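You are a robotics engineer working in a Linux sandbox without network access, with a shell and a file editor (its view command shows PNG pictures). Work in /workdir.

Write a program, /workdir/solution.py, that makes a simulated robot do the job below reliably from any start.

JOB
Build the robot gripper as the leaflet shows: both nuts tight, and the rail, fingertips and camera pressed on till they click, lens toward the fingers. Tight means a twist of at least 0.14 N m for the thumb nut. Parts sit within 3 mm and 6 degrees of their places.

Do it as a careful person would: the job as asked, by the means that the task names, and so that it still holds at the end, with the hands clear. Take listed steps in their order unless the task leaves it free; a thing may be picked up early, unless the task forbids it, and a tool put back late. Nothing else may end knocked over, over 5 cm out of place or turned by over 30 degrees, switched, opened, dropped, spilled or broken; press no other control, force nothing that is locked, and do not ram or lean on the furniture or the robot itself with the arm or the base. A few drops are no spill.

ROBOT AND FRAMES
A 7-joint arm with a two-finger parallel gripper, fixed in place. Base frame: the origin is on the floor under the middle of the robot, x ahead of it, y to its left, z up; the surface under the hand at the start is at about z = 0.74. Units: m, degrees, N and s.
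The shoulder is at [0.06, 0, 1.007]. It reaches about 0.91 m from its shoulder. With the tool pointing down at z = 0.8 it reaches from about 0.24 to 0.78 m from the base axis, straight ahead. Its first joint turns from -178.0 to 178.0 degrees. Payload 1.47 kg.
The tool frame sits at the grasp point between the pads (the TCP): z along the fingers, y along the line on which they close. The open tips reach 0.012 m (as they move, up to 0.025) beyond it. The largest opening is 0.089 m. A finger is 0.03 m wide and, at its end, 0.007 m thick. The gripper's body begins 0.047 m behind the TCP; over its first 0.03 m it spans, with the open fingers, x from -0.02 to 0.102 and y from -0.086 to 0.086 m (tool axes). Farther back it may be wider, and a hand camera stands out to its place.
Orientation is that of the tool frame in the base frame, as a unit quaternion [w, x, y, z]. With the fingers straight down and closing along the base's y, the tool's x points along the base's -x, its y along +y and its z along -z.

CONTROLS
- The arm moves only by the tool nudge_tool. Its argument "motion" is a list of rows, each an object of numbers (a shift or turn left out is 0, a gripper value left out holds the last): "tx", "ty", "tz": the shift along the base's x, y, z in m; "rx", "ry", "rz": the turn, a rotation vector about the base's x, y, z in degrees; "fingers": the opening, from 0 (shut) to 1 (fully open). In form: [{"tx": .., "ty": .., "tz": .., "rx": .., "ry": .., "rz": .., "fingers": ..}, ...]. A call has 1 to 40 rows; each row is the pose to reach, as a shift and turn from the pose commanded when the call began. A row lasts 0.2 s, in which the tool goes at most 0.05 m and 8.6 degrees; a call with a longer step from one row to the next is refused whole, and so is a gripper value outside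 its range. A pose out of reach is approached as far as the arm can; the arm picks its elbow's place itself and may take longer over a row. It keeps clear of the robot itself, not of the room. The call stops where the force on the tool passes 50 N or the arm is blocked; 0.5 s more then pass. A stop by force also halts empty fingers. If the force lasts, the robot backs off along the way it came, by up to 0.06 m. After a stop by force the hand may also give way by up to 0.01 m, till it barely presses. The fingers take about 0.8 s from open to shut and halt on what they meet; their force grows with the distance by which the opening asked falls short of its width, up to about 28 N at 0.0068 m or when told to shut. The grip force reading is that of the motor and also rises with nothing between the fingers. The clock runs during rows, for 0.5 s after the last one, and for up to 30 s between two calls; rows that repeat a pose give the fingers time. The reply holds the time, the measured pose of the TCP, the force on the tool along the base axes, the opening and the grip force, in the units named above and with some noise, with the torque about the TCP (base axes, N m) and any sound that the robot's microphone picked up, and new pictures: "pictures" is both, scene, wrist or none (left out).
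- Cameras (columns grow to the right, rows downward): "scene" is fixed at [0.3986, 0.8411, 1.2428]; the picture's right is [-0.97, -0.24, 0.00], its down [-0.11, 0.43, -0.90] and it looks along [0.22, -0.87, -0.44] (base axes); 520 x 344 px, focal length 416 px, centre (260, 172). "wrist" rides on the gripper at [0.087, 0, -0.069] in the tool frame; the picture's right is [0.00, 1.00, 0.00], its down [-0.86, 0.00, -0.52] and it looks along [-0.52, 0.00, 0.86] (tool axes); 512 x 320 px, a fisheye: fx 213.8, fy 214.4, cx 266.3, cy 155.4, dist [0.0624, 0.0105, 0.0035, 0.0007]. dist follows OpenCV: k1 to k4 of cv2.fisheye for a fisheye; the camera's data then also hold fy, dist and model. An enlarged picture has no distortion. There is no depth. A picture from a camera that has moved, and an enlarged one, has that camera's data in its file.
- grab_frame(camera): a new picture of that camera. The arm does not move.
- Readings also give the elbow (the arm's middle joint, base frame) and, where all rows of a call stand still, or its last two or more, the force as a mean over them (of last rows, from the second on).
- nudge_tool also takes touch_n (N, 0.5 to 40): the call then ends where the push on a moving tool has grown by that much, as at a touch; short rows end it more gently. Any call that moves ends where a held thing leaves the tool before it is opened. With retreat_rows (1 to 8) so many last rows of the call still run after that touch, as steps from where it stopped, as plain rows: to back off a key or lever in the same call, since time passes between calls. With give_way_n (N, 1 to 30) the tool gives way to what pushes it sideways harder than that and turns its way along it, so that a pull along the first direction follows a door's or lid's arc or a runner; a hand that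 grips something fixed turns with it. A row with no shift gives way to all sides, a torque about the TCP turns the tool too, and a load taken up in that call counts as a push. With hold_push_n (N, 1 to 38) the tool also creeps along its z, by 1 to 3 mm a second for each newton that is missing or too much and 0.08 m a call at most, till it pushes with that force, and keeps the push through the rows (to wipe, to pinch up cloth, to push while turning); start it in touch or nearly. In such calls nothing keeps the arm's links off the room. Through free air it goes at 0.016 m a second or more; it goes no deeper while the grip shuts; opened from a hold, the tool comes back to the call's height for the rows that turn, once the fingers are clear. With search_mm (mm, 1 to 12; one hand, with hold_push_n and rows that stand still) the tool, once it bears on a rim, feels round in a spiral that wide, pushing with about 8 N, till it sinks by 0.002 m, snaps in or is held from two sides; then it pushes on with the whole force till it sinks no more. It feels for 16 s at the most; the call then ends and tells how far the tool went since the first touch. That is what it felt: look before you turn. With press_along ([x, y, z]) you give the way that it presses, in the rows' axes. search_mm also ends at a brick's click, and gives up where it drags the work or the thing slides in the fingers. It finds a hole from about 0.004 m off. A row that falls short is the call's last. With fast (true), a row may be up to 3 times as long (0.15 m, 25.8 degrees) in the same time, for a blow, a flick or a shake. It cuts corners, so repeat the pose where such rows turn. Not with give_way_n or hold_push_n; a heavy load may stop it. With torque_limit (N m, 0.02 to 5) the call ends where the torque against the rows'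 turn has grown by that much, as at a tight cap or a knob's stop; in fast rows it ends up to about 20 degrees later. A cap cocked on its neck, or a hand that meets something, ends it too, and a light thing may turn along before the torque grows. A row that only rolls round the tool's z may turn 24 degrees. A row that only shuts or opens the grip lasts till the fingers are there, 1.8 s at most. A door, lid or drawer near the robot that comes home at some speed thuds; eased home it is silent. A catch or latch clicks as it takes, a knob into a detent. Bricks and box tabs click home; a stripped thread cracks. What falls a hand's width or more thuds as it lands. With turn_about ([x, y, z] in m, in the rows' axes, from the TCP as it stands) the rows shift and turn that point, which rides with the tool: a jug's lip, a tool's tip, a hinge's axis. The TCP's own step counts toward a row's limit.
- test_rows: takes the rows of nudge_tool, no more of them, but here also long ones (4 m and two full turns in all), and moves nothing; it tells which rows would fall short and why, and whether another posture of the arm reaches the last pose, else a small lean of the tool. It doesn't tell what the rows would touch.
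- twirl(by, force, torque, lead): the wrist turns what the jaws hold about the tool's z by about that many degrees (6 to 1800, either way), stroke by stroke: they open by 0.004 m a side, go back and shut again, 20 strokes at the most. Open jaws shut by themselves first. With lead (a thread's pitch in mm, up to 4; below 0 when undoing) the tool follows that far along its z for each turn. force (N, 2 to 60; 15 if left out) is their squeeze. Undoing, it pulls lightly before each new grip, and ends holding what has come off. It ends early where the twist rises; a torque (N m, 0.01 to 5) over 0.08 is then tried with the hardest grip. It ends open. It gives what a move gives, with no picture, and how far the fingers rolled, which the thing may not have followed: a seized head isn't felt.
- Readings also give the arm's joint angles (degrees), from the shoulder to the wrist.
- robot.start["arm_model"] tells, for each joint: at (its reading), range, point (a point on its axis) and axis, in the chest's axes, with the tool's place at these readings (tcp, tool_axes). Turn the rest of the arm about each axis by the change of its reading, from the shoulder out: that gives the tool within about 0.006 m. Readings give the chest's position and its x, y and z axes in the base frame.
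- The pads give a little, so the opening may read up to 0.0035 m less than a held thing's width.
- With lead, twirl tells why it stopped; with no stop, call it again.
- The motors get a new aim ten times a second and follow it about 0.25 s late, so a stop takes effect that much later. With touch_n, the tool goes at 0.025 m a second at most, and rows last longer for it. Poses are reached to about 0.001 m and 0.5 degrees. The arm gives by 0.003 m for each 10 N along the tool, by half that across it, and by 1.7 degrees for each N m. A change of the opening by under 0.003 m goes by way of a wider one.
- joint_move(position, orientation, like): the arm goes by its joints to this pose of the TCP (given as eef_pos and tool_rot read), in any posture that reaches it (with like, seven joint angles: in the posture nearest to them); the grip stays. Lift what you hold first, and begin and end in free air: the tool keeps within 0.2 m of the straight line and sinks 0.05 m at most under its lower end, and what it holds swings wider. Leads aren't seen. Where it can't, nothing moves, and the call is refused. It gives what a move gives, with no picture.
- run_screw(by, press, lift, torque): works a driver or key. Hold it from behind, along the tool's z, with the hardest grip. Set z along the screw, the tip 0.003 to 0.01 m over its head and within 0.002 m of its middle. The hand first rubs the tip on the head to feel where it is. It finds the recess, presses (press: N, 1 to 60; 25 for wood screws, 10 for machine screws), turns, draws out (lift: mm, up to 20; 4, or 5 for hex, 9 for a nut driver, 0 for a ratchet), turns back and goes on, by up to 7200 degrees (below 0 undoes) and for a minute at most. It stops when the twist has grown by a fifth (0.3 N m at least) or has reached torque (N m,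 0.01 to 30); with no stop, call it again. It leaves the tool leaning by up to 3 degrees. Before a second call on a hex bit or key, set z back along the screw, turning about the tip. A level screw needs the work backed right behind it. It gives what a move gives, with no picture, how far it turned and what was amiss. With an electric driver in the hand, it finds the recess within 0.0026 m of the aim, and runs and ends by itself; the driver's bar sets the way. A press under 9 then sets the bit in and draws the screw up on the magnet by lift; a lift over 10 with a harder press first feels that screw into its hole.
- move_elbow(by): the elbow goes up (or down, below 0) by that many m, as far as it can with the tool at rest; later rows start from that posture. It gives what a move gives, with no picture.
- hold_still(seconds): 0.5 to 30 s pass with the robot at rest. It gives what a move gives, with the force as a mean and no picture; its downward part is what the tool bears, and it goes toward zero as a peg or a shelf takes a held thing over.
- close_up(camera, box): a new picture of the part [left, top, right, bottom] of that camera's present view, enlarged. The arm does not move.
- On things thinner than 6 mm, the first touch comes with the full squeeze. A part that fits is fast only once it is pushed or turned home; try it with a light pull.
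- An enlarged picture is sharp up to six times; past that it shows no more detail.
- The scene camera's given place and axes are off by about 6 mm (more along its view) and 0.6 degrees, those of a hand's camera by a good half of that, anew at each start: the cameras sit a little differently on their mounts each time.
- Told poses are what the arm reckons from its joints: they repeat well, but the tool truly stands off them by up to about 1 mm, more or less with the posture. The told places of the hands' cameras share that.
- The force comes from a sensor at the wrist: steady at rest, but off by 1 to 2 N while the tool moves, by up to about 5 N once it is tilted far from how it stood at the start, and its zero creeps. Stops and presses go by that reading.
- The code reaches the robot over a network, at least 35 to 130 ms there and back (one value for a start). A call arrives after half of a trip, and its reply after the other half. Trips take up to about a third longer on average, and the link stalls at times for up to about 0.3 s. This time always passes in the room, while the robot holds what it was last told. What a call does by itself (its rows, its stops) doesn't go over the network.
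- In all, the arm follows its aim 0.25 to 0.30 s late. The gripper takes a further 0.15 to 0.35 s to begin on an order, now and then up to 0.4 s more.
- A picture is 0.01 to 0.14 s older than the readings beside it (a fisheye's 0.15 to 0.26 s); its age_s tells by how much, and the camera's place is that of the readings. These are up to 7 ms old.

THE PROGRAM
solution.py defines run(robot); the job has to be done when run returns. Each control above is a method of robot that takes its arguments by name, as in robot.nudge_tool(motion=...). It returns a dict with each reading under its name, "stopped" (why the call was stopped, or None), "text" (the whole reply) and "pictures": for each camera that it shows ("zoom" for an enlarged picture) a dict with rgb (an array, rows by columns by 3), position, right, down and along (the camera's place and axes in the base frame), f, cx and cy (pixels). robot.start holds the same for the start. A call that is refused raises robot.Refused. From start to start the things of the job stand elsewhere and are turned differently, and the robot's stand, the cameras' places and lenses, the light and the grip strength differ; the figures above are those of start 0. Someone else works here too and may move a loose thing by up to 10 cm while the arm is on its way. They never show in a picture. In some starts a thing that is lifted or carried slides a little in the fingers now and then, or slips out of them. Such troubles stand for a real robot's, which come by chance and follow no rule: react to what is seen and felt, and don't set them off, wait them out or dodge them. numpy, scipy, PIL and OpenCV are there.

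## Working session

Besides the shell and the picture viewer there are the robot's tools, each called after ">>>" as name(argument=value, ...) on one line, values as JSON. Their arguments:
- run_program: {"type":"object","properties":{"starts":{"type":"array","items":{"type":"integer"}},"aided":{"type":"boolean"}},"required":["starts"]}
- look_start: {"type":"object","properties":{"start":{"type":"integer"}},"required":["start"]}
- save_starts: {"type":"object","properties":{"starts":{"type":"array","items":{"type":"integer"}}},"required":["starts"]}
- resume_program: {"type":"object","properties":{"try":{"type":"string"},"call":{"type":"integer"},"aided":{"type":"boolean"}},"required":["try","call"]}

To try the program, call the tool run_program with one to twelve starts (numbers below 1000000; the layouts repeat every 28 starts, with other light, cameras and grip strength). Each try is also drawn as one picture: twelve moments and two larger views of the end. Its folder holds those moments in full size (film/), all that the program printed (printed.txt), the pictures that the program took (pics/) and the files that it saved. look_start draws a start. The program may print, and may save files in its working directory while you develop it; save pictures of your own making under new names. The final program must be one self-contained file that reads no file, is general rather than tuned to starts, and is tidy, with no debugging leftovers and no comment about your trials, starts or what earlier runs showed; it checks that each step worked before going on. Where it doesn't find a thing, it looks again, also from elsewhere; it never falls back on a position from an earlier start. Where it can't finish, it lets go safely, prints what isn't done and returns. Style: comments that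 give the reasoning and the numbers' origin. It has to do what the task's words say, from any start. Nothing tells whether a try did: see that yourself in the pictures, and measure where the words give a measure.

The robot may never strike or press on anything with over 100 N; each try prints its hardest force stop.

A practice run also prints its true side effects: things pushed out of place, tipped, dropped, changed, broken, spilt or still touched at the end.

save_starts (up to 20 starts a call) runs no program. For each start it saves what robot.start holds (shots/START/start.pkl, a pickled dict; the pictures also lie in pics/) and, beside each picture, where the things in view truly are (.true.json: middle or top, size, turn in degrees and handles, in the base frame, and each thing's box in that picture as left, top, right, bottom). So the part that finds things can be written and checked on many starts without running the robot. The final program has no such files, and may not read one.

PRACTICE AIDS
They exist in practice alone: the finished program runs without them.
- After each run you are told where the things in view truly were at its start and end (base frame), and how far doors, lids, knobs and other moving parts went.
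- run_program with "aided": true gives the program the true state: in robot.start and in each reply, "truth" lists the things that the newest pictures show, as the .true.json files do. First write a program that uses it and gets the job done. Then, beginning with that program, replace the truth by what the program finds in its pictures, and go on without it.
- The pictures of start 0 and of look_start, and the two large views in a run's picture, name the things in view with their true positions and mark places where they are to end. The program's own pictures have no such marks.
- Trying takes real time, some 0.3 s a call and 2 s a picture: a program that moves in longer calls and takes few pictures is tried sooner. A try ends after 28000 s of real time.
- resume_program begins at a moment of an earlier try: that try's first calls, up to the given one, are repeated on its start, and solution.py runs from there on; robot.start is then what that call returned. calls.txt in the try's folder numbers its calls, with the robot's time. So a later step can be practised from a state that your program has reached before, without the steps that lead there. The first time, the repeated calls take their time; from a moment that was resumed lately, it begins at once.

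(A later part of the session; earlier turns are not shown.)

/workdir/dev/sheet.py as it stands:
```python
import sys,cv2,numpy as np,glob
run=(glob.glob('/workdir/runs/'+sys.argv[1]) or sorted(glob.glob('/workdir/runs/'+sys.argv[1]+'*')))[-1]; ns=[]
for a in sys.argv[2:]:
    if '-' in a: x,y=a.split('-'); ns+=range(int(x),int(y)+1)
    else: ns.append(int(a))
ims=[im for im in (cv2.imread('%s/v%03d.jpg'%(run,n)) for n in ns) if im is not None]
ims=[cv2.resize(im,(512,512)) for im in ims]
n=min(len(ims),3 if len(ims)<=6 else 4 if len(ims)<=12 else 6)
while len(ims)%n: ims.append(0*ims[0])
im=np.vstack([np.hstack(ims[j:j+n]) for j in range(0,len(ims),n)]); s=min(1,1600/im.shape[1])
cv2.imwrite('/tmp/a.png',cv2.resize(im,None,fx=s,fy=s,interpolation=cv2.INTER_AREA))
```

```bash
cd /workdir && sed -n '667,749p' runs/020_start14/trace.txt | grep -v 'move_elbow\|^     j' | grep -v '^  fit v.* \(foot\|housing\|nut\|slider\|link\|finger\|rail\):' | sed -E 's/ +/ /g'| cut -c1-190 | sed -n '12,80p'; python dev/sheet.py 020_start14 148-159
```

```text
 #429 t1124 6r d[ -0.7 -0.1 -10.7] touch_n=3 -> went[ -0.6 0.1 -10.8] z773.9 F[ 0.3 0.3 -0.5] gap32.1
 #430 t1127 19r d[ -0.1 0.1 -11. ] touch_n=2 -> went[-0.1 0.2 -3.1] z770.8 F[0.4 0.2 0.6] gap32.1 STOP row 9: touch
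 #431 t1128 1r d[0. 0. 0.] f0.46 -> went[0. 0.1 0. ] z770.8 F[0.3 0.4 0.1] gap41.3
 #432 t1130 3r d[ 6. 6.3 33.9] -> went[ 5.5 6.3 33.9] z804.7 F[0.2 0.2 0.2] gap41.3
== second fingertip try 4 (call 432) cpu 213
 take fingertip cost12.9 w24 lean35 tcp[22.84 0. 31.74]
 #433 t1134 15r d[ 15.5 -52.3 12.1] f0.37 -> went[ 16.2 -52.7 12.6] z817.3 F[0.1 0.7 0.5] gap33.2
 wide v151 fingertip: share 1.00 n110 d[ 1.4 -0.4 -0. ] r[-0. -0. 0.4]
 #435 t1138 14r d[-21.5 21.3 -45.2] touch_n=4 -> went[-21.6 22.2 -46. ] z771.3 F[0. 0.4 0.8] gap33.2
 #436 t1139 1r d[0. 0. 0.] f0.00 -> went[ 0. -0.1 0.1] z771.4 F[0. 0.4 0.8] gap24.0
 set_down 
 #437 t1144 20r d[-33.9 6.6 13.9] -> went[-34.1 6.1 13.7] z785.1 F[0.7 0.1 0.1] gap24.0
 fit v152 fingertip: share 0.97 n45 d[ 0.3 -0. 0.1] r[-0.5 1. 0.3]
 wide v152 fingertip: share 1.00 n44 d[-1.4 -0.2 2.4] r[-1. -0.2 0.5]
 #439 t1147 9r d[ 0. -0.2 -10.9] touch_n=3 -> went[ 0.4 -0.5 -10.3] z774.8 F[0.6 0.3 0.5] gap24.0
 #440 t1148 19r d[ -0.1 0.1 -11.1] touch_n=2 -> went[-0.2 0.2 -2.1] z772.7 F[0.5 0.3 0.8] gap24.0 STOP row 5: touch
 #441 t1149 1r d[0. 0. 0.] f0.37 -> went[0.1 0. 0.1] z772.8 F[0.4 0.4 0.7] gap33.2
 #442 t1151 3r d[-27.1 -7.3 20.9] -> went[-27.5 -7.5 21.2] z794.0 F[0.7 0.3 0.5] gap33.2
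== second fingertip try 5 (call 442) cpu 214
 take fingertip cost-1.8 w24 lean0 tcp[-0. 0. 36.62]
 #443 t1155 10r d[48.8 13.5 37.9] f0.37 -> went[49.1 13.7 37.4] z831.4 F[0. 0.7 0.1] gap33.2
 wide v153 fingertip: share 1.00 n110 d[ 0.3 0.9 -0. ] r[ 0. -0. -0.8]
 #445 t1158 14r d[ 0.9 -0.1 -55. ] touch_n=4 -> went[ 0.8 -0.5 -54.8] z776.6 F[0.5 0.7 0.5] gap33.2
 #446 t1160 1r d[0. 0. 0.] f0.00 -> went[-0.3 1. 0.1] z776.7 F[0.5 0.9 0.7] gap24.0
 put_in second fingertip 
 #447 t1162 10r d[-42.6 154.1 165.5] -> went[-43.1 154.3 165.7] z942.4 F[0.2 0.3 0.1] gap24.0
 wide v154 build: share 0.72 n255 d[-0.9 -0. -1. ] r[ 0. 0. -0.1]
 fit v154 servo: share 0.00 n0 d[0. 0. 0.] r[0. 0. 0.]
 fit v154 servo: share 0.00 n0 d[0. 0. 0.] r[0. 0. 0.]
 fit v154 crank: share 0.00 n0 d[0. 0. 0.] r[0. 0. 0.]
 fit v154 crank: share 0.00 n0 d[0. 0. 0.] r[0. 0. 0.]
 fit v154 fingertip: share 0.00 n0 d[0. 0. 0.] r[0. 0. 0.]
 fit v154 fingertip: share 0.00 n0 d[0. 0. 0.] r[0. 0. 0.]
 fit v154 fingertip: share 1.00 n59 d[-0.5 0.1 -0.3] r[-0. 0.6 0.1]
 wide v154 fingertip: share 1.00 n59 d[-0.2 0.1 -0.5] r[-0. 0.5 0.1]
 #449 t1164 2r d[ 2.9 -0.3 -0.8] -> went[ 3.3 -1. -1.5] z940.9 F[0. 0.5 0.4] gap24.0
 wide v155 build: share 0.81 n274 d[-0.6 -0.2 -1.1] r[-0. -0. 0.1]
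 fit v155 fingertip: share 1.00 n58 d[ 0.1 -0. -0.2] r[-0.1 0.1 0. ]
 wide v155 fingertip: share 1.00 n58 d[ 0.3 -0. -0.4] r[-0.1 0. 0. ]
 #451 t1165 1r d[ 0.4 -0.2 -4.1] -> went[ 0.6 0. -3.4] z937.5 F[0.3 0.5 0.2] gap24.0
 #452 t1169 22r d[ -0. -0. -27.1] touch_n=4 -> went[ 0.6 -0.5 -17.5] z920.0 F[0.3 0.4 1.2] gap24.0 STOP row 17: touch
 #453 t1172 3r d[0. 0. 0.] hold_push_n=12 search_mm=3 -> went[ 0.8 -0.3 -5.9] z914.1 F[-0.6 0.8 1.8] gap24.0 STOP row 3: it sank and bears again, or is held from two sides {'the tool went si
 #454 t1174 1r d[0. 0. 0.] f0.37 -> went[-0.1 0. -0.7] z913.4 F[0.4 0.7 0.3] gap33.2
 #455 t1175 3r d[ 1.8 -0.3 34.4] -> went[ 2.4 -0.1 35.3] z948.7 F[0.3 0.7 0. ] gap33.2
 inspect second fingertip
 wide v156 build: share 0.80 n395 d[-0.5 0.2 -0.8] r[ 0. 0. -0.]
 fit v156 fingertip: share 1.00 n110 d[-0.3 0.1 -0. ] r[ 0.2 0.6 -0.4]
== post try 0 (call 456) cpu 216
```

View /tmp/a.png

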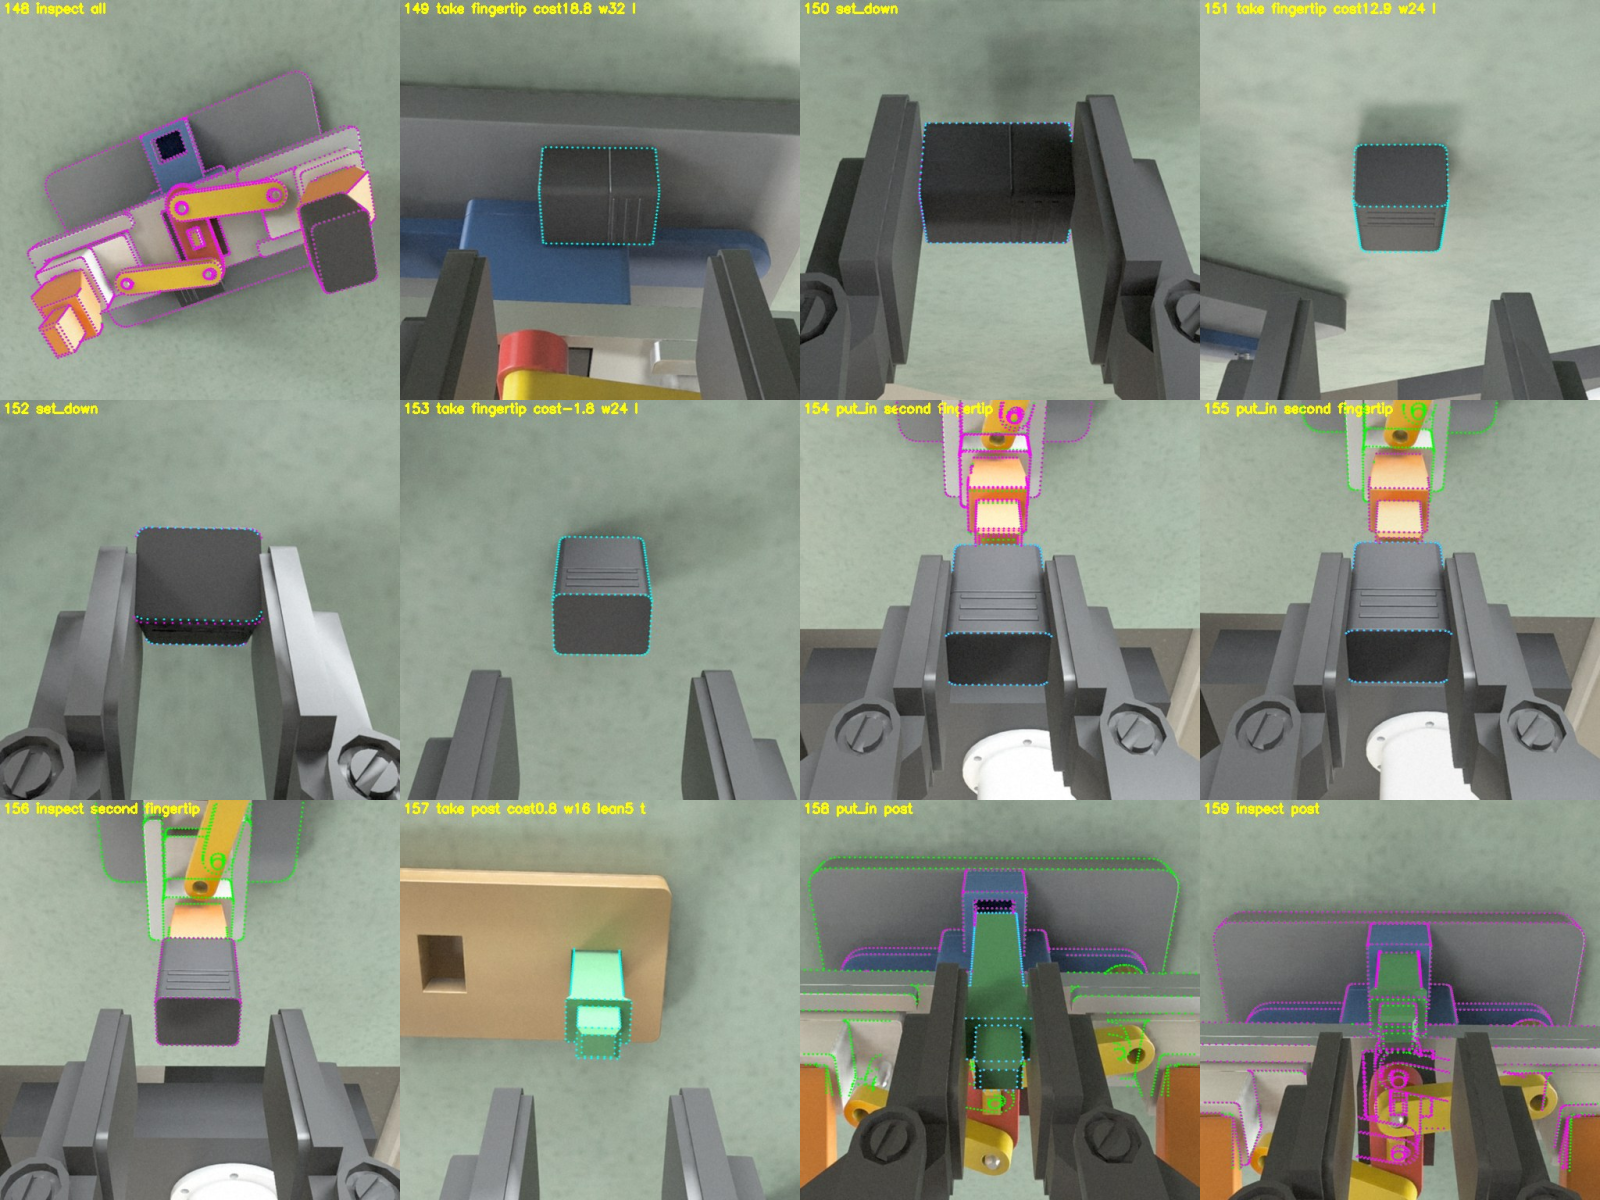

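```bash
cd /workdir && cat > dev/tt.sh <<'EOF'
#!/bin/bash
# tt.sh RUN_startX firstline lastline : trace without the fits of built parts
sed -n "$2,$3p" /workdir/runs/$1/trace.txt | grep -v 'move_elbow\|^     j' | awk '/^ inspect|wide v[0-9]+ build/{q=1} /^ (take|set_down|put_in|push|make_way)|^==|^!!|^  #/{q=0} !(q && /^  fit/)' | grep -v 'detect.*new \[\]' | sed -E 's/ +/ /g; s/\[ /[/g; s/ \]/]/g; s/-0\. /0 /g; s/([0-9])\. /\1 /g; s/([0-9])\.\]/\1]/g; s/it sank and bears again, or is held from two sides/SANK/; s/the tool went since the first touch/since/; s/hold_push_n/push/' | cut -c1-${W:-170}
EOF
chmod +x dev/tt.sh; grep -n '^==\|^!!' runs/020_start18/trace.txt | sed -n '18,42p'; grep -n '^==\|^!!' runs/020_start21/trace.txt | grep -A12 'post  try 0'
```

```text
242:== second link  try 0 (call 166) cpu 43
260:== second link  try 1 (call 184) cpu 52
275:== second link  try 2 (call 195) cpu 52
297:== first finger  try 0 (call 208) cpu 53
305:!! DROP first finger 28 (call 214)
308:!! At the first finger: dropped on purpose. (call 216)
331:== first finger  try 1 (call 230) cpu 63
354:== second finger  try 0 (call 241) cpu 65
365:!! At the second finger: the finger met something where it was to be set down. (call 248)
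390:== second finger  try 1 (call 256) cpu 67
404:== second finger  try 2 (call 266) cpu 68
412:!! At the second finger: the finger left the fingers. (call 271)
436:== second finger  try 3 (call 284) cpu 90
450:== second finger  try 4 (call 294) cpu 91
489:== first fingertip  try 0 (call 305) cpu 93
526:== second fingertip  try 0 (call 317) cpu 96
530:!! At the second fingertip: the fingertip is not where it was. (call 319)
557:== second fingertip  try 1 (call 331) cpu 104
564:!! At the second fingertip: the fingers stopped short of the fingertip. (call 336)
694:!! At the second fingertip: not to be seen in place: crank, first finger, first fingertip, first link, first slider, second link. (call 344)
744:== crank  try 2 (call 400) cpu 156
765:== crank  try 3 (call 420) cpu 166
784:== first slider  try 1 (call 431) cpu 166
799:== first slider  try 2 (call 442) cpu 168
803:!! At the first slider: the slider is not where it was. (call 444)
648:== post  try 0 (call 357) cpu 179
657:!! DROP post 61 (call 364)
660:!! At the post: dropped on purpose. (call 366)
709:== post  try 1 (call 380) cpu 187
713:!! At the post: the post is not where it was. (call 382)
861:!! At the post: not to be seen in place: first finger, first fingertip, first link, first slider. (call 400)
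903:== first slider  try 2 (call 440) cpu 250
917:== first slider  try 3 (call 450) cpu 251
928:!! At the first slider: the slider does not sit in the fingers as it should. (call 456)
936:!! While setting a part down: the slider does not sit in the fingers as it should. (call 459)
967:== first slider  try 4 (call 479) cpu 259
982:== first slider  try 5 (call 490) cpu 260
986:!! At the first slider: the slider is not where it was. (call 492)
```

```bash
cd /workdir && dev/tt.sh 020_start18 489 600; echo; dev/tt.sh 020_start21 648 740
```

```text
== first fingertip try 0 (call 305) cpu 93
 take fingertip cost0.2 w24 lean0 tcp[0 0 36.62]
 #306 t657 15r d[232 -151.7 -97.5] f0.37 -> went[232.5 -152.5 -98] z831.3 F[0 -0.8 -0.9] gap32.8
 wide v93 fingertip: share 1.00 n110 d[1.9 0.7 -0] r[0 0 -2.2]
 #308 t660 14r d[-0.5 -1.9 -54.9] touch_n=4 -> went[-0.7 -1.4 -54.5] z776.8 F[0 0 -0.5] gap32.8
 #309 t662 1r d[0 0 0] f0.00 -> went[0 0.1 0.1] z776.9 F[0.1 0.4 -0.2] gap24.1
 put_in first fingertip 
 #310 t664 9r d[-111.9 117.9 164.5] -> went[-112.2 118.2 163.9] z940.8 F[-0.1 -0.6 -0.5] gap24.1
 wide v94 build: share 0.76 n497 d[0.7 -0.5 0.2] r[0 0 -0.2]
 wide v94 fingertip: share 0.98 n59 d[-1.9 0 0.5] r[-0.1 1.2 0.4]
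 #312 t666 2r d[0.3 -1.6 -3.9] -> went[0.5 -1.7 -3.6] z937.2 F[0.2 -0.1 -0.3] gap24.1
 #313 t670 22r d[0 -0.1 -27] touch_n=4 -> went[0.4 0.4 -16.8] z920.4 F[-0.1 -0.5 0.2] gap24.1 STOP row 17: touch
 #314 t673 3r d[0 0 0] push=12 search_mm=3 -> went[0.7 -0.6 -5.4] z915.0 F[-0.9 0.1 0.2] gap24.1 STOP row 3: SANK {'since': [0.0, -0.0001, -0.0046], 'heard': 'snap'}
 #315 t675 1r d[0 0 0] f0.37 -> went[0 0 -0.1] z914.9 F[0.2 -0.2 -0.4] gap33.3
 #316 t676 3r d[-0.2 0 34.9] -> went[0.1 -0.1 34.8] z949.7 F[0.1 -0.8 -0.5] gap33.3
 inspect first fingertip
 wide v95 build: share 0.73 n803 d[-0.4 0.6 -0.2] r[0 0 0.2]
== second fingertip try 0 (call 317) cpu 96
 take fingertip cost0.3 w18 lean0 tcp[0 0 40.7]
 #318 t680 8r d[113.2 34.3 -114.2] f0.30 -> went[113.6 34.8 -113.9] z835.8 F[0 -0.1 -0.2] gap27.2
 wide v96 fingertip: share 0.32 n34 d[0.4 3.8 0] r[0 0 0.5]
!! At the second fingertip: the fingertip is not where it was. (call 319)
 #320 t682 6r d[-34.7 -20.4 142.3] f1.00 -> went[-35.4 -21.5 141.6] z977.4 F[0.1 -0.3 -0.4] gap88.8
 detect(1 scans): new ['fingertip r0.58 z749 up[1 0 0]']; missing []
 #322 t684 9r d[59.1 68.3 18.4] f1.00 -> went[59 69.2 18.7] z996.1 F[-0.2 -0.6 -0.6] gap88.8
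 #324 t687 9r d[3.8 -49.4 0] f1.00 -> went[4.3 -49.5 0.3] z996.4 F[0 -0.3 -0.1] gap88.8
 #326 t692 21r d[-53.1 45.6 -0] f1.00 -> went[-53.3 45.9 -0.1] z996.3 F[0.1 -0.8 -0.2] gap88.8
 #328 t699 32r d[3.7 -49.5 -0] f1.00 -> went[3.7 -50.3 0] z996.3 F[0.2 -0.7 -0.6] gap88.8
 examine fingertip reach 0.04 v98-101: share 0.92 at [634.35 -72.73 748.9] up [1 0 0] flat
 inspect all
 #330 t709 21r d[-157.1 -12.9 -15] f1.00 -> went[-156.7 -12.6 -15] z981.3 F[0.4 -0.2 -0.3] gap88.8
 wide v102 build: share 0.77 n1116 d[-0.3 -0.3 -0.3] r[0 0 -0.1]
== second fingertip try 1 (call 331) cpu 104
 take fingertip cost13.5 w24 lean35 tcp[22.84 0 31.74]
 #332 t714 11r d[184.7 87 -164.5] f0.37 -> went[184.3 87.2 -165.2] z816.1 F[0.9 -0.9 -0.5] gap33.3
 wide v103 fingertip: share 0.87 n96 d[3.8 -1 -0] r[0 0 2]
 #334 t716 14r d[-2.3 -27.7 -44.9] touch_n=4 -> went[-1.1 -13 -23] z793.1 F[1 -0.9 0.2] gap33.3 STOP row 9: touch
 #335 t717 1r d[0 0 0] f0.37 -> went[0 0.1 0] z793.1 F[1.2 -0.8 -0.1] gap33.3
 #336 t718 3r d[1.5 20.1 28.6] -> went[1.4 20.2 29] z822.1 F[0.6 -0.7 -0.3] gap33.3
!! At the second fingertip: the fingers stopped short of the fingertip. (call 336)
 inspect all
 #337 t721 11r d[-185.7 -94.5 159.5] f1.00 -> went[-186.2 -94.3 159] z981.1 F[-0.1 -0.5 -0.5] gap88.5
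 wide v104 build: share 0.26 n380 d[-0.4 -0.4 -0.8] r[0 0 -0.2]
 #339 t724 9r d[-3.1 42.2 0.1] f1.00 -> went[-2.1 41.6 0.4] z981.5 F[0.2 -0.6 -0.2] gap88.8
 wide v105 build: share 0.28 n401 d[0.2 0.1 -0.6] r[0 0 -0.1]

== post try 0 (call 357) cpu 179
 take post cost4.5 w10 lean20 tcp[0 17.63 112.86]
 #359 t948 15r d[155.4 -307.9 -39.7] f0.21 -> went[155.1 -308.3 -39.7] z908.6 F[0.6 -0.6 0.6] gap19.2
 wide v106 post: share 0.86 n50 d[-0.3 -0.2 -0] r[-0.2 0.7 -0.7]
 #361 t952 14r d[19.4 0.1 -51.8] touch_n=4 -> went[19.5 0.3 -51.7] z856.9 F[0.7 -0.7 0.4] gap19.2
 #362 t953 1r d[0 0 0] f0.00 -> went[0 -0.1 0.1] z857.0 F[0.8 -0.8 0.5] gap10.0
 #363 t955 6r d[0 -0.1 15.2] touch_n=15 -> went[0.2 -0.2 15.1] z872.1 F[0.5 -0.8 1.3] gap10.0
 #364 t957 9r d[-81.4 206.3 40.6] -> went[-81.8 207 40.4] z912.5 F[0.8 -0.9 0.3] gap10.0
!! DROP post 61 (call 364)
 #365 t958 1r d[0 0 0] f0.34 -> went[0 0 0] z912.5 F[0.7 -0.9 0.5] gap30.0
 #366 t960 3r d[-0.1 0.3 29.9] -> went[0 0 30.3] z942.8 F[0.8 -0.7 0.2] gap30.0
!! At the post: dropped on purpose. (call 366)
 #368 t962 5r d[-70.7 28.8 35.3] f1.00 -> went[-70.2 28.8 35.1] z977.8 F[0.8 -0.7 0.4] gap88.8
 detect(1 scans): new ['post r0.67 z748 up[-1 0 0]']; missing []
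 #370 t965 7r d[124.6 -100 18.3] f1.00 -> went[124.4 -99.8 18.1] z995.9 F[0.5 -0.5 0.5] gap88.8
 #372 t967 9r d[-35.1 -34.8 0.1] f1.00 -> went[-35.4 -35.3 0.9] z996.8 F[0.8 -0.6 0.2] gap88.8
 #374 t972 21r d[0.2 69.9 -0.1] f1.00 -> went[0.3 70.7 -0.2] z996.6 F[0.7 -0.8 0.2] gap88.8
 #377 t981 32r d[-33.2 -34.7 0.4] f1.00 -> went[-33.8 -34 0.3] z996.4 F[0.8 -0.7 0.5] gap88.8
 examine post reach 0.04 v108-111: share 0.9 at [690.07 -214.89 748] up [-1 0 0] flat
 inspect all
 #379 t992 21r d[-109.4 118 -14.5] f1.00 -> went[-109.3 117.8 -13.8] z982.6 F[0.8 -0.7 0.5] gap88.8
 wide v112 build: share 0.69 n1049 d[-0.2 -0.2 -0.1] r[0 0 0.6]
== post try 1 (call 380) cpu 187
 take post cost23.4 w11 lean25 tcp[-31.96 3.68 57.91]
 #381 t996 13r d[135.1 -105 -152.3] f0.22 -> went[134.8 -104.1 -153] z829.6 F[0.5 -0.7 0.5] gap19.6
 wide v113 post: share 0.36 n41 d[-0.4 7.5 0] r[0 0 -2.6]
!! At the post: the post is not where it was. (call 382)
 #383 t1000 12r d[-97.4 31.4 148.2] f1.00 -> went[-97.5 30.7 148.5] z978.1 F[0.7 -0.6 0.3] gap88.8
 detect(1 scans): new ['post r0.68 z748 up[-1 0 -0]']; missing []
 #385 t1002 6r d[149 -47.6 18.3] f1.00 -> went[149.7 -47.8 18.5] z996.6 F[0.8 -0.8 0.6] gap88.8
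 #387 t1004 9r d[-35.2 -34.7 -0.1] f1.00 -> went[-35.7 -34.8 -0.3] z996.3 F[0.8 -0.5 0.5] gap88.8
 #389 t1010 21r d[0.3 69.8 0] f1.00 -> went[0.9 69.5 0.2] z996.5 F[0.8 -0.8 0.6] gap88.8
 #391 t1017 32r d[-35.2 -34.6 -0] f1.00 -> went[-35.1 -34 0.1] z996.6 F[0.7 -0.7 0.5] gap88.8
 examine post reach 0.04 v115-118: share 0.82 at [699.21 -218.7 748] up [-1 0 0] flat
 inspect all
 #393 t1027 21r d[-117.3 120.9 -14.1] f1.00 -> went[-117.5 120.8 -14.6] z982.0 F[0.7 -0.7 0.5] gap88.8
 wide v119 build: share 0.66 n992 d[0.3 0.1 -0.1] r[0 0 0]
```

```bash
cd /workdir && cat src/d_hand.py src/h_room.py dev/slib.py; ls runs/020_start18/film runs/020_start18/state*
```

```text
# ---------------------------------------------------------------------------
# The hand: its shape in the tool frame (mm), and the camera's true place on it
# ---------------------------------------------------------------------------

FULL_GAP = 0.089


def tip_reach(gap):
    """How far the fingers end beyond the TCP. They swing on 55 mm links, from 25 mm shut to 12 mm open."""
    return (math.sqrt(55 ** 2 - (gap / MM / 2 - 9) ** 2) - 29.8) * MM


def hand_boxes(gap):
    """The fingers and the rest of the hand, as two lists of boxes (x, y and z ranges in mm)."""
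    g, tip = gap / MM / 2, tip_reach(gap) / MM
    knuckle = 58 + 0.62 * g
    fingers = [((-16, 16), (g, g + 7), (tip - 20, tip)), ((-15, 15), (g, g + 13), (tip - 48, tip - 18))]
    linkage = [((-18, 18), (g + 2, g + 33), (tip - 70, tip - 42)), ((-9, 9), (g + 20, knuckle), (-90, -32 - 0.4 * g))]
    fingers, linkage = ([(x, sorted(np.multiply(y, s)), z) for x, y, z in boxes for s in SIDES]
                        for boxes in (fingers, linkage))
    body = [((-25, 25), (-52, 52), (-80, -47)), ((-38, 38), (-52, 52), (-150, -80)), ((-59, -35), (-25, 25), (-127, -76)),
            ((69, 108), (-15, 15), (-99, -57)), ((35, 75), (-6, 6), (-125, -85)), ((-46, 46), (-62, 62), (-215, -150))]
    return fingers, linkage + body


class Boxes:
    """A shape made of boxes along the axes."""

    def __init__(self, boxes):
        self.low, self.high = np.moveaxis(np.array(boxes, float) * MM, -1, 0)

    def hides(self, points, eye):
        way = (eye - points)[:, None] + 1e-9
        a, b = (self.low - points[:, None]) / way, (self.high - points[:, None]) / way
        return (np.maximum(np.minimum(a, b).max(-1), 0) < np.minimum(np.maximum(a, b).min(-1), 1)).any(1)


def hand_shadow(gap):
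    """What of the hand stands before its own camera, made 1 mm fatter but for the pads' faces."""
    fingers, rest = hand_boxes(gap)
    return Boxes([np.add(box, ((-1, 1), (-0.3, 1) if box[1][0] >= 0 else (-1, 0.3), (0, 0.5)))
                  for box in fingers + rest[:2]] + [rest[4]])


class FingerOutline:
    """The straight stretches of the open fingers' outline, as the hand camera sees them."""
    # From and to, for one finger: x, y from the pad's face, and z from the tip.
    LINES = (((-14.45, 0, -37), (-14.45, 0, -7)), ((-10, 0, -0.87), (10, 0, -0.87)),
             ((15.06, 2.8, -0.85), (15.06, 6.2, -0.85)), ((16.28, 6.81, -15), (16.28, 6.81, -6)))

    def __init__(self, gap):
        ends = np.array(self.LINES) * MM + (0, gap / 2, tip_reach(gap))
        ends = np.vstack([ends * (1, s, 1) for s in SIDES])
        self.points = np.vstack([np.linspace(a, b, 10) for a, b in ends])
        self.tangents = np.repeat(unit(ends[:, 1] - ends[:, 0]), 10, 0)
        self.centre, self.radius = np.zeros(3), gap

    def facing(self, eye):
        return np.ones((2, len(self.points)), bool)

    def hides(self, points, eye):
        return np.zeros(len(points), bool)


def mount_from_fingers(views, gap):
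    """The camera's true place on the tool, and how well the pictures bear it out."""
    for view in views:
        # Black-on-black edges within a finger must not distract from its outline.
        view.log = np.maximum(view.log, np.percentile(view.log, 20) + 0.25)
        view.tool, view.blurred = np.eye(4), {}
        view.place(NOMINAL_MOUNT)
    fits = [fit(views, [(FingerOutline(gap), np.eye(4))], NOMINAL_MOUNT, (4, 4, 4, 0.6, 0.6, 0.6),
                (reach, reach, 4, 3, 2, 1.5, 1, 0.6, 0.5, 0.5)) for reach in (5, 8, 12)]
    best = max(fits, key=lambda f: f.share)
    return inverse(best.motion) @ NOMINAL_MOUNT, best.share


# ---------------------------------------------------------------------------
# Keeping clear of things
# ---------------------------------------------------------------------------

def box_points(boxes, spacing):
    """Points on the faces of boxes (mm), at most so far apart."""
    points = []
    for box in boxes:
        axes = [np.linspace(a, b, 1 + math.ceil((b - a) / spacing)) for a, b in box]
        grid = np.stack(np.meshgrid(*axes, indexing='ij'), -1).reshape(-1, 3)
        points.append(grid[(grid[..., None] == np.array(box)).any((1, 2))])
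    return np.vstack(points) * MM


def swept_boxes(shut, wide):
    """The hand's boxes, grown to all that they pass through between two openings."""
    return [[[(min(a[0], b[0]), max(a[1], b[1])) for a, b in zip(*pair)] for pair in zip(*group)]
            for group in zip(hand_boxes(shut), hand_boxes(wide))]


@functools.cache
def hand_points(shut, wide):
    fingers, rest = swept_boxes(shut, wide)
    return box_points(fingers, 4), box_points(rest, 15)


def toward_elbow(wrist):
    """The forearm's direction. The elbow stands above the line to the shoulder, by the triangle of the two links."""
    home = unit(SHOULDER - wrist)
    span = np.minimum(np.linalg.norm(SHOULDER - wrist, axis=1, keepdims=True), ARM_SPAN)
    cosine = np.clip((FOREARM ** 2 + span ** 2 - (ARM_SPAN - FOREARM) ** 2) / (2 * FOREARM * span), -1, 1)
    return home * cosine + unit(UP - home[:, 2:] * home) * np.sqrt(1 - cosine ** 2)


def forearm_points(tools):
    """Points along the wrist and the forearm, which are about 0.055 m thick around them.

    The wrist's bend may also hang straight below the hand's axis.
    """
    axis, wrist = tools[:, :3, 2], wrist_of(tools)
    back, way = tools[:, :3, 3] - HAND_LENGTH * axis, toward_elbow(wrist)
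    hanging = back - WRIST_OFFSET * unit(UP - axis[:, 2:] * axis) * (axis[:, 2:] > -0.9)
    return np.stack([back, hanging, wrist, wrist + 0.07 * way, wrist + 0.14 * way, wrist + 0.21 * way], 1)


class Relief:
    """The height of whatever stands at each point of the table, on a grid of 1 mm.

    What is above the relief can also leave straight upward, so one test serves a pose and the way to it.
    """
    CORNER, SHAPE = np.array([-0.2, -1.1]), (1400, 2200)

    def __init__(self, things, table):
        top, self.table = np.full(self.SHAPE, TABLE_Z, np.float32), table
        for solid, T in things:
            for prism in solid.prisms:
                if prism.colour:
                    self.paint(top, prism, T)
        self.maps = {1: (cv2.dilate(top, np.ones((3, 3))), 1)}
        coarse = cv2.dilate(top, np.ones((5, 5)))[2::4, 2::4].copy()
        cells = self.CORNER + (np.moveaxis(np.indices(coarse.shape), 0, -1) + 0.5) * 4 * MM
        coarse[table.inside(cells, walls_only=True) < 0] = 2.0
        for margin in (8, 20, 56):
            brush = cv2.getStructuringElement(cv2.MORPH_ELLIPSE, (margin // 2 + 1,) * 2)
            self.maps[margin] = (cv2.dilate(coarse, brush), 4)

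    def paint(self, top, prism, T):
        corners = apply(T, prism.corners())
        low = np.clip(((corners.min(0)[:2] - self.CORNER) / MM).astype(int), 0, self.SHAPE)
        high = np.clip(((corners.max(0)[:2] - self.CORNER) / MM).astype(int) + 1, 0, self.SHAPE)
        x, y = (self.CORNER[k] + (np.arange(low[k], high[k]) + 0.5) * MM for k in (0, 1))
        ceiling, floor = np.full((len(x), len(y)), np.inf), np.full((len(x), len(y)), -np.inf)
        faces = np.vstack([np.c_[prism.normals, 0 * prism.offsets], UP, -UP]) @ prism.frame @ T[:3, :3].T
        for (a, b, c), d in zip(faces, (faces @ corners.T).max(1)):
            height = (d - a * x[:, None] - b * y) / (c if abs(c) > 1e-5 else 1e-5)
            if c > -1e-5:
                ceiling = np.minimum(ceiling, height)
            else:
                floor = np.maximum(floor, height)
        window = top[low[0]:high[0], low[1]:high[1]]
        window[...] = np.where(ceiling > floor, np.maximum(window, ceiling), window)

    def above(self, points, margin):
        """The least height of each row of points over what stands within margin (mm) of them."""
        grid, step = self.maps[margin]
        index = np.clip(((points[..., :2] - self.CORNER) / (step * MM)).astype(int), 0, np.array(grid.shape) - 1)
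        return (points[..., 2] - grid[index[..., 0], index[..., 1]]).min(-1)

    def over(self, tools, points, margin):
        """The same for points that ride on the tool."""
        return self.above(points @ tools[:, :3, :3].transpose(0, 2, 1) + tools[:, None, :3, 3], margin)

    def spare(self, tools, shut, wide):
        """How much lower the hand could be: the fingers to the millimetre, the rest with 5 mm in hand."""
        fingers, rest = hand_points(shut, wide)
        return np.minimum.reduce([self.over(tools, fingers, 1), self.over(tools, rest, 8) - 0.005,
                                  self.above(forearm_points(tools), 56) - 0.06])

    def route(self, start, goal, gap, load, margin=20):
        """A way from polar numbers to a pose. Parts may slip, so it is as low as is safe, and away from the brink.

        load holds points of what is carried, in the tool frame. Where the arm can't keep the margin (mm) round
        things, it keeps a smaller one.
        """
        end = polar(goal)
        count = 3 + int(np.abs((end - start) / (1.5, 0.015, 0.03, 4, 4, 6)).max())
        share = np.linspace(0, 1, count)[:, None]
        fingers, rest = hand_points(*[round(gap, 2)] * 2)
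        points, ways = np.vstack([fingers[::3], rest, load]), []
        for dip in (0, 0.06, 0.13, 0.22):
            numbers = start + (end - start) * share
            numbers[:, 1] -= np.sin(math.pi * share[:, 0]) ** 0.7 * np.clip(numbers[:, 1] - 0.32, 0, dip)
            tools = np.array([from_polar(row) for row in numbers])
            room = np.minimum(self.over(tools, points, margin), self.above(forearm_points(tools), 56) - 0.055)
            need = 0.75 * margin * MM - room
            steps = [np.linalg.norm(B[:3, 3] - A[:3, 3]) + 0.002 * angle_between(A, B) for A, B in zip(tools, tools[1:])]
            marks = np.r_[0, np.cumsum(steps)]
            # Ramps of one in one, and a level stretch of 20 mm beyond each high place.
            ramps = np.maximum(0, np.abs(marks - marks[:, None]) - 0.02)
            tools[:, 2, 3] = (np.maximum(0, need) + tools[:, 2, 3] - ramps).max(1)
            short = max(0, 0.002 - spare_reach(tools).min())
            brink = np.maximum(0, 0.12 - self.table.inside(tools[:, :3, 3])).mean() if len(load) else 0
            ways.append((tools[:, 2, 3].mean() + 0.2 * dip + 20 * short + 2 * brink, short, tools))
        _, short, tools = min(ways, key=lambda way: way[0])
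        if short < 0.008:
            return [*tools, goal]
        if margin > 8:
            return self.route(start, goal, gap, load, 8)
        raise Trouble('there is no free way for the hand')
from vlib import *
class FakeArm:
    gap=FULL_GAP; sounds=[]
def sload(run,n):
    d=pickle.load(open(f'/workdir/runs/{run}/state{n}.pkl','rb'))
    s=Scene.__new__(Scene); s.arm=FakeArm(); s.arm.mount=d['mount']; s.arm.lens=d['lens']; s.table=Table.__new__(Table); vars(s.table).update(d['table'])
    def mk(t):
        x=Thing(KINDS[t['kind']],t['pose']); vars(x).update(t,kind=x.kind); return x
    s.things=[mk(t) for t in d['things']]; s.lost=[mk(t) for t in d['lost']]; s.held=None; s.green=d['green']; s.calibrated=True
    s.blocked,s.failed=[],collections.defaultdict(list); s.cells=np.array(list(itertools.product(np.arange(0, 1.05, 0.02), np.arange(-1, 1, 0.02), [TABLE_Z])))
    b=Builder.__new__(Builder); b.scene=s; b.arm=s.arm; b.built={n:s.things[k] for n,k in d['built'].items()}; b.given_up=0
    return b
runs/020_start18/state112.pkl
runs/020_start18/state124.pkl
runs/020_start18/state136.pkl
runs/020_start18/state141.pkl
runs/020_start18/state143.pkl
runs/020_start18/state155.pkl
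runs/020_start18/state166.pkl
runs/020_start18/state17.pkl
runs/020_start18/state184.pkl
runs/020_start18/state195.pkl
runs/020_start18/state208.pkl
runs/020_start18/state214.pkl
runs/020_start18/state216.pkl
runs/020_start18/state230.pkl
runs/020_start18/state241.pkl
runs/020_start18/state248.pkl
runs/020_start18/state256.pkl
runs/020_start18/state266.pkl
runs/020_start18/state271.pkl
runs/020_start18/state28.pkl
runs/020_start18/state284.pkl
runs/020_start18/state294.pkl
runs/020_start18/state305.pkl
runs/020_start18/state317.pkl
runs/020_start18/state319.pkl
runs/020_start18/state331.pkl
runs/020_start18/state336.pkl
runs/020_start18/state344.pkl
runs/020_start18/state38.pkl
runs/020_start18/state400.pkl
runs/020_start18/state420.pkl
runs/020_start18/state43.pkl
runs/020_start18/state431.pkl
runs/020_start18/state442.pkl
runs/020_start18/state444.pkl
runs/020_start18/state45.pkl
runs/020_start18/state456.pkl
runs/020_start18/state458.pkl
runs/020_start18/state471.pkl
runs/020_start18/state477.pkl
runs/020_start18/state480.pkl
runs/020_start18/state502.pkl
runs/020_start18/state510.pkl
runs/020_start18/state513.pkl
runs/020_start18/state530.pkl
runs/020_start18/state532.pkl
runs/020_start18/state545.pkl
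runs/020_start18/state551.pkl
runs/020_start18/state554.pkl
runs/020_start18/state57.pkl
runs/020_start18/state572.pkl
runs/020_start18/state578.pkl
runs/020_start18/state581.pkl
runs/020_start18/state602.pkl
runs/020_start18/state610.pkl
runs/020_start18/state612.pkl
runs/020_start18/state633.pkl
runs/020_start18/state640.pkl
runs/020_start18/state643.pkl
runs/020_start18/state665.pkl
runs/020_start18/state673.pkl
runs/020_start18/state676.pkl
runs/020_start18/state68.pkl
runs/020_start18/state698.pkl
runs/020_start18/state710.pkl
runs/020_start18/state718.pkl
runs/020_start18/state720.pkl
runs/020_start18/state737.pkl
runs/020_start18/state747.pkl
runs/020_start18/state753.pkl
runs/020_start18/state756.pkl
runs/020_start18/state762.pkl
runs/020_start18/state80.pkl
runs/020_start18/state85.pkl
runs/020_start18/state99.pkl

runs/020_start18/film:
00_0s.png
01_52s.png
02_88s.png
03_155s.png
04_251s.png
05_400s.png
06_563s.png
07_798s.png
08_988s.png
09_1247s.png
10_1466s.png
11_1717s.png
```

```bash
cd /workdir && python dev/sheet.py 020_start18 94-105
```

```text
(no output)
```

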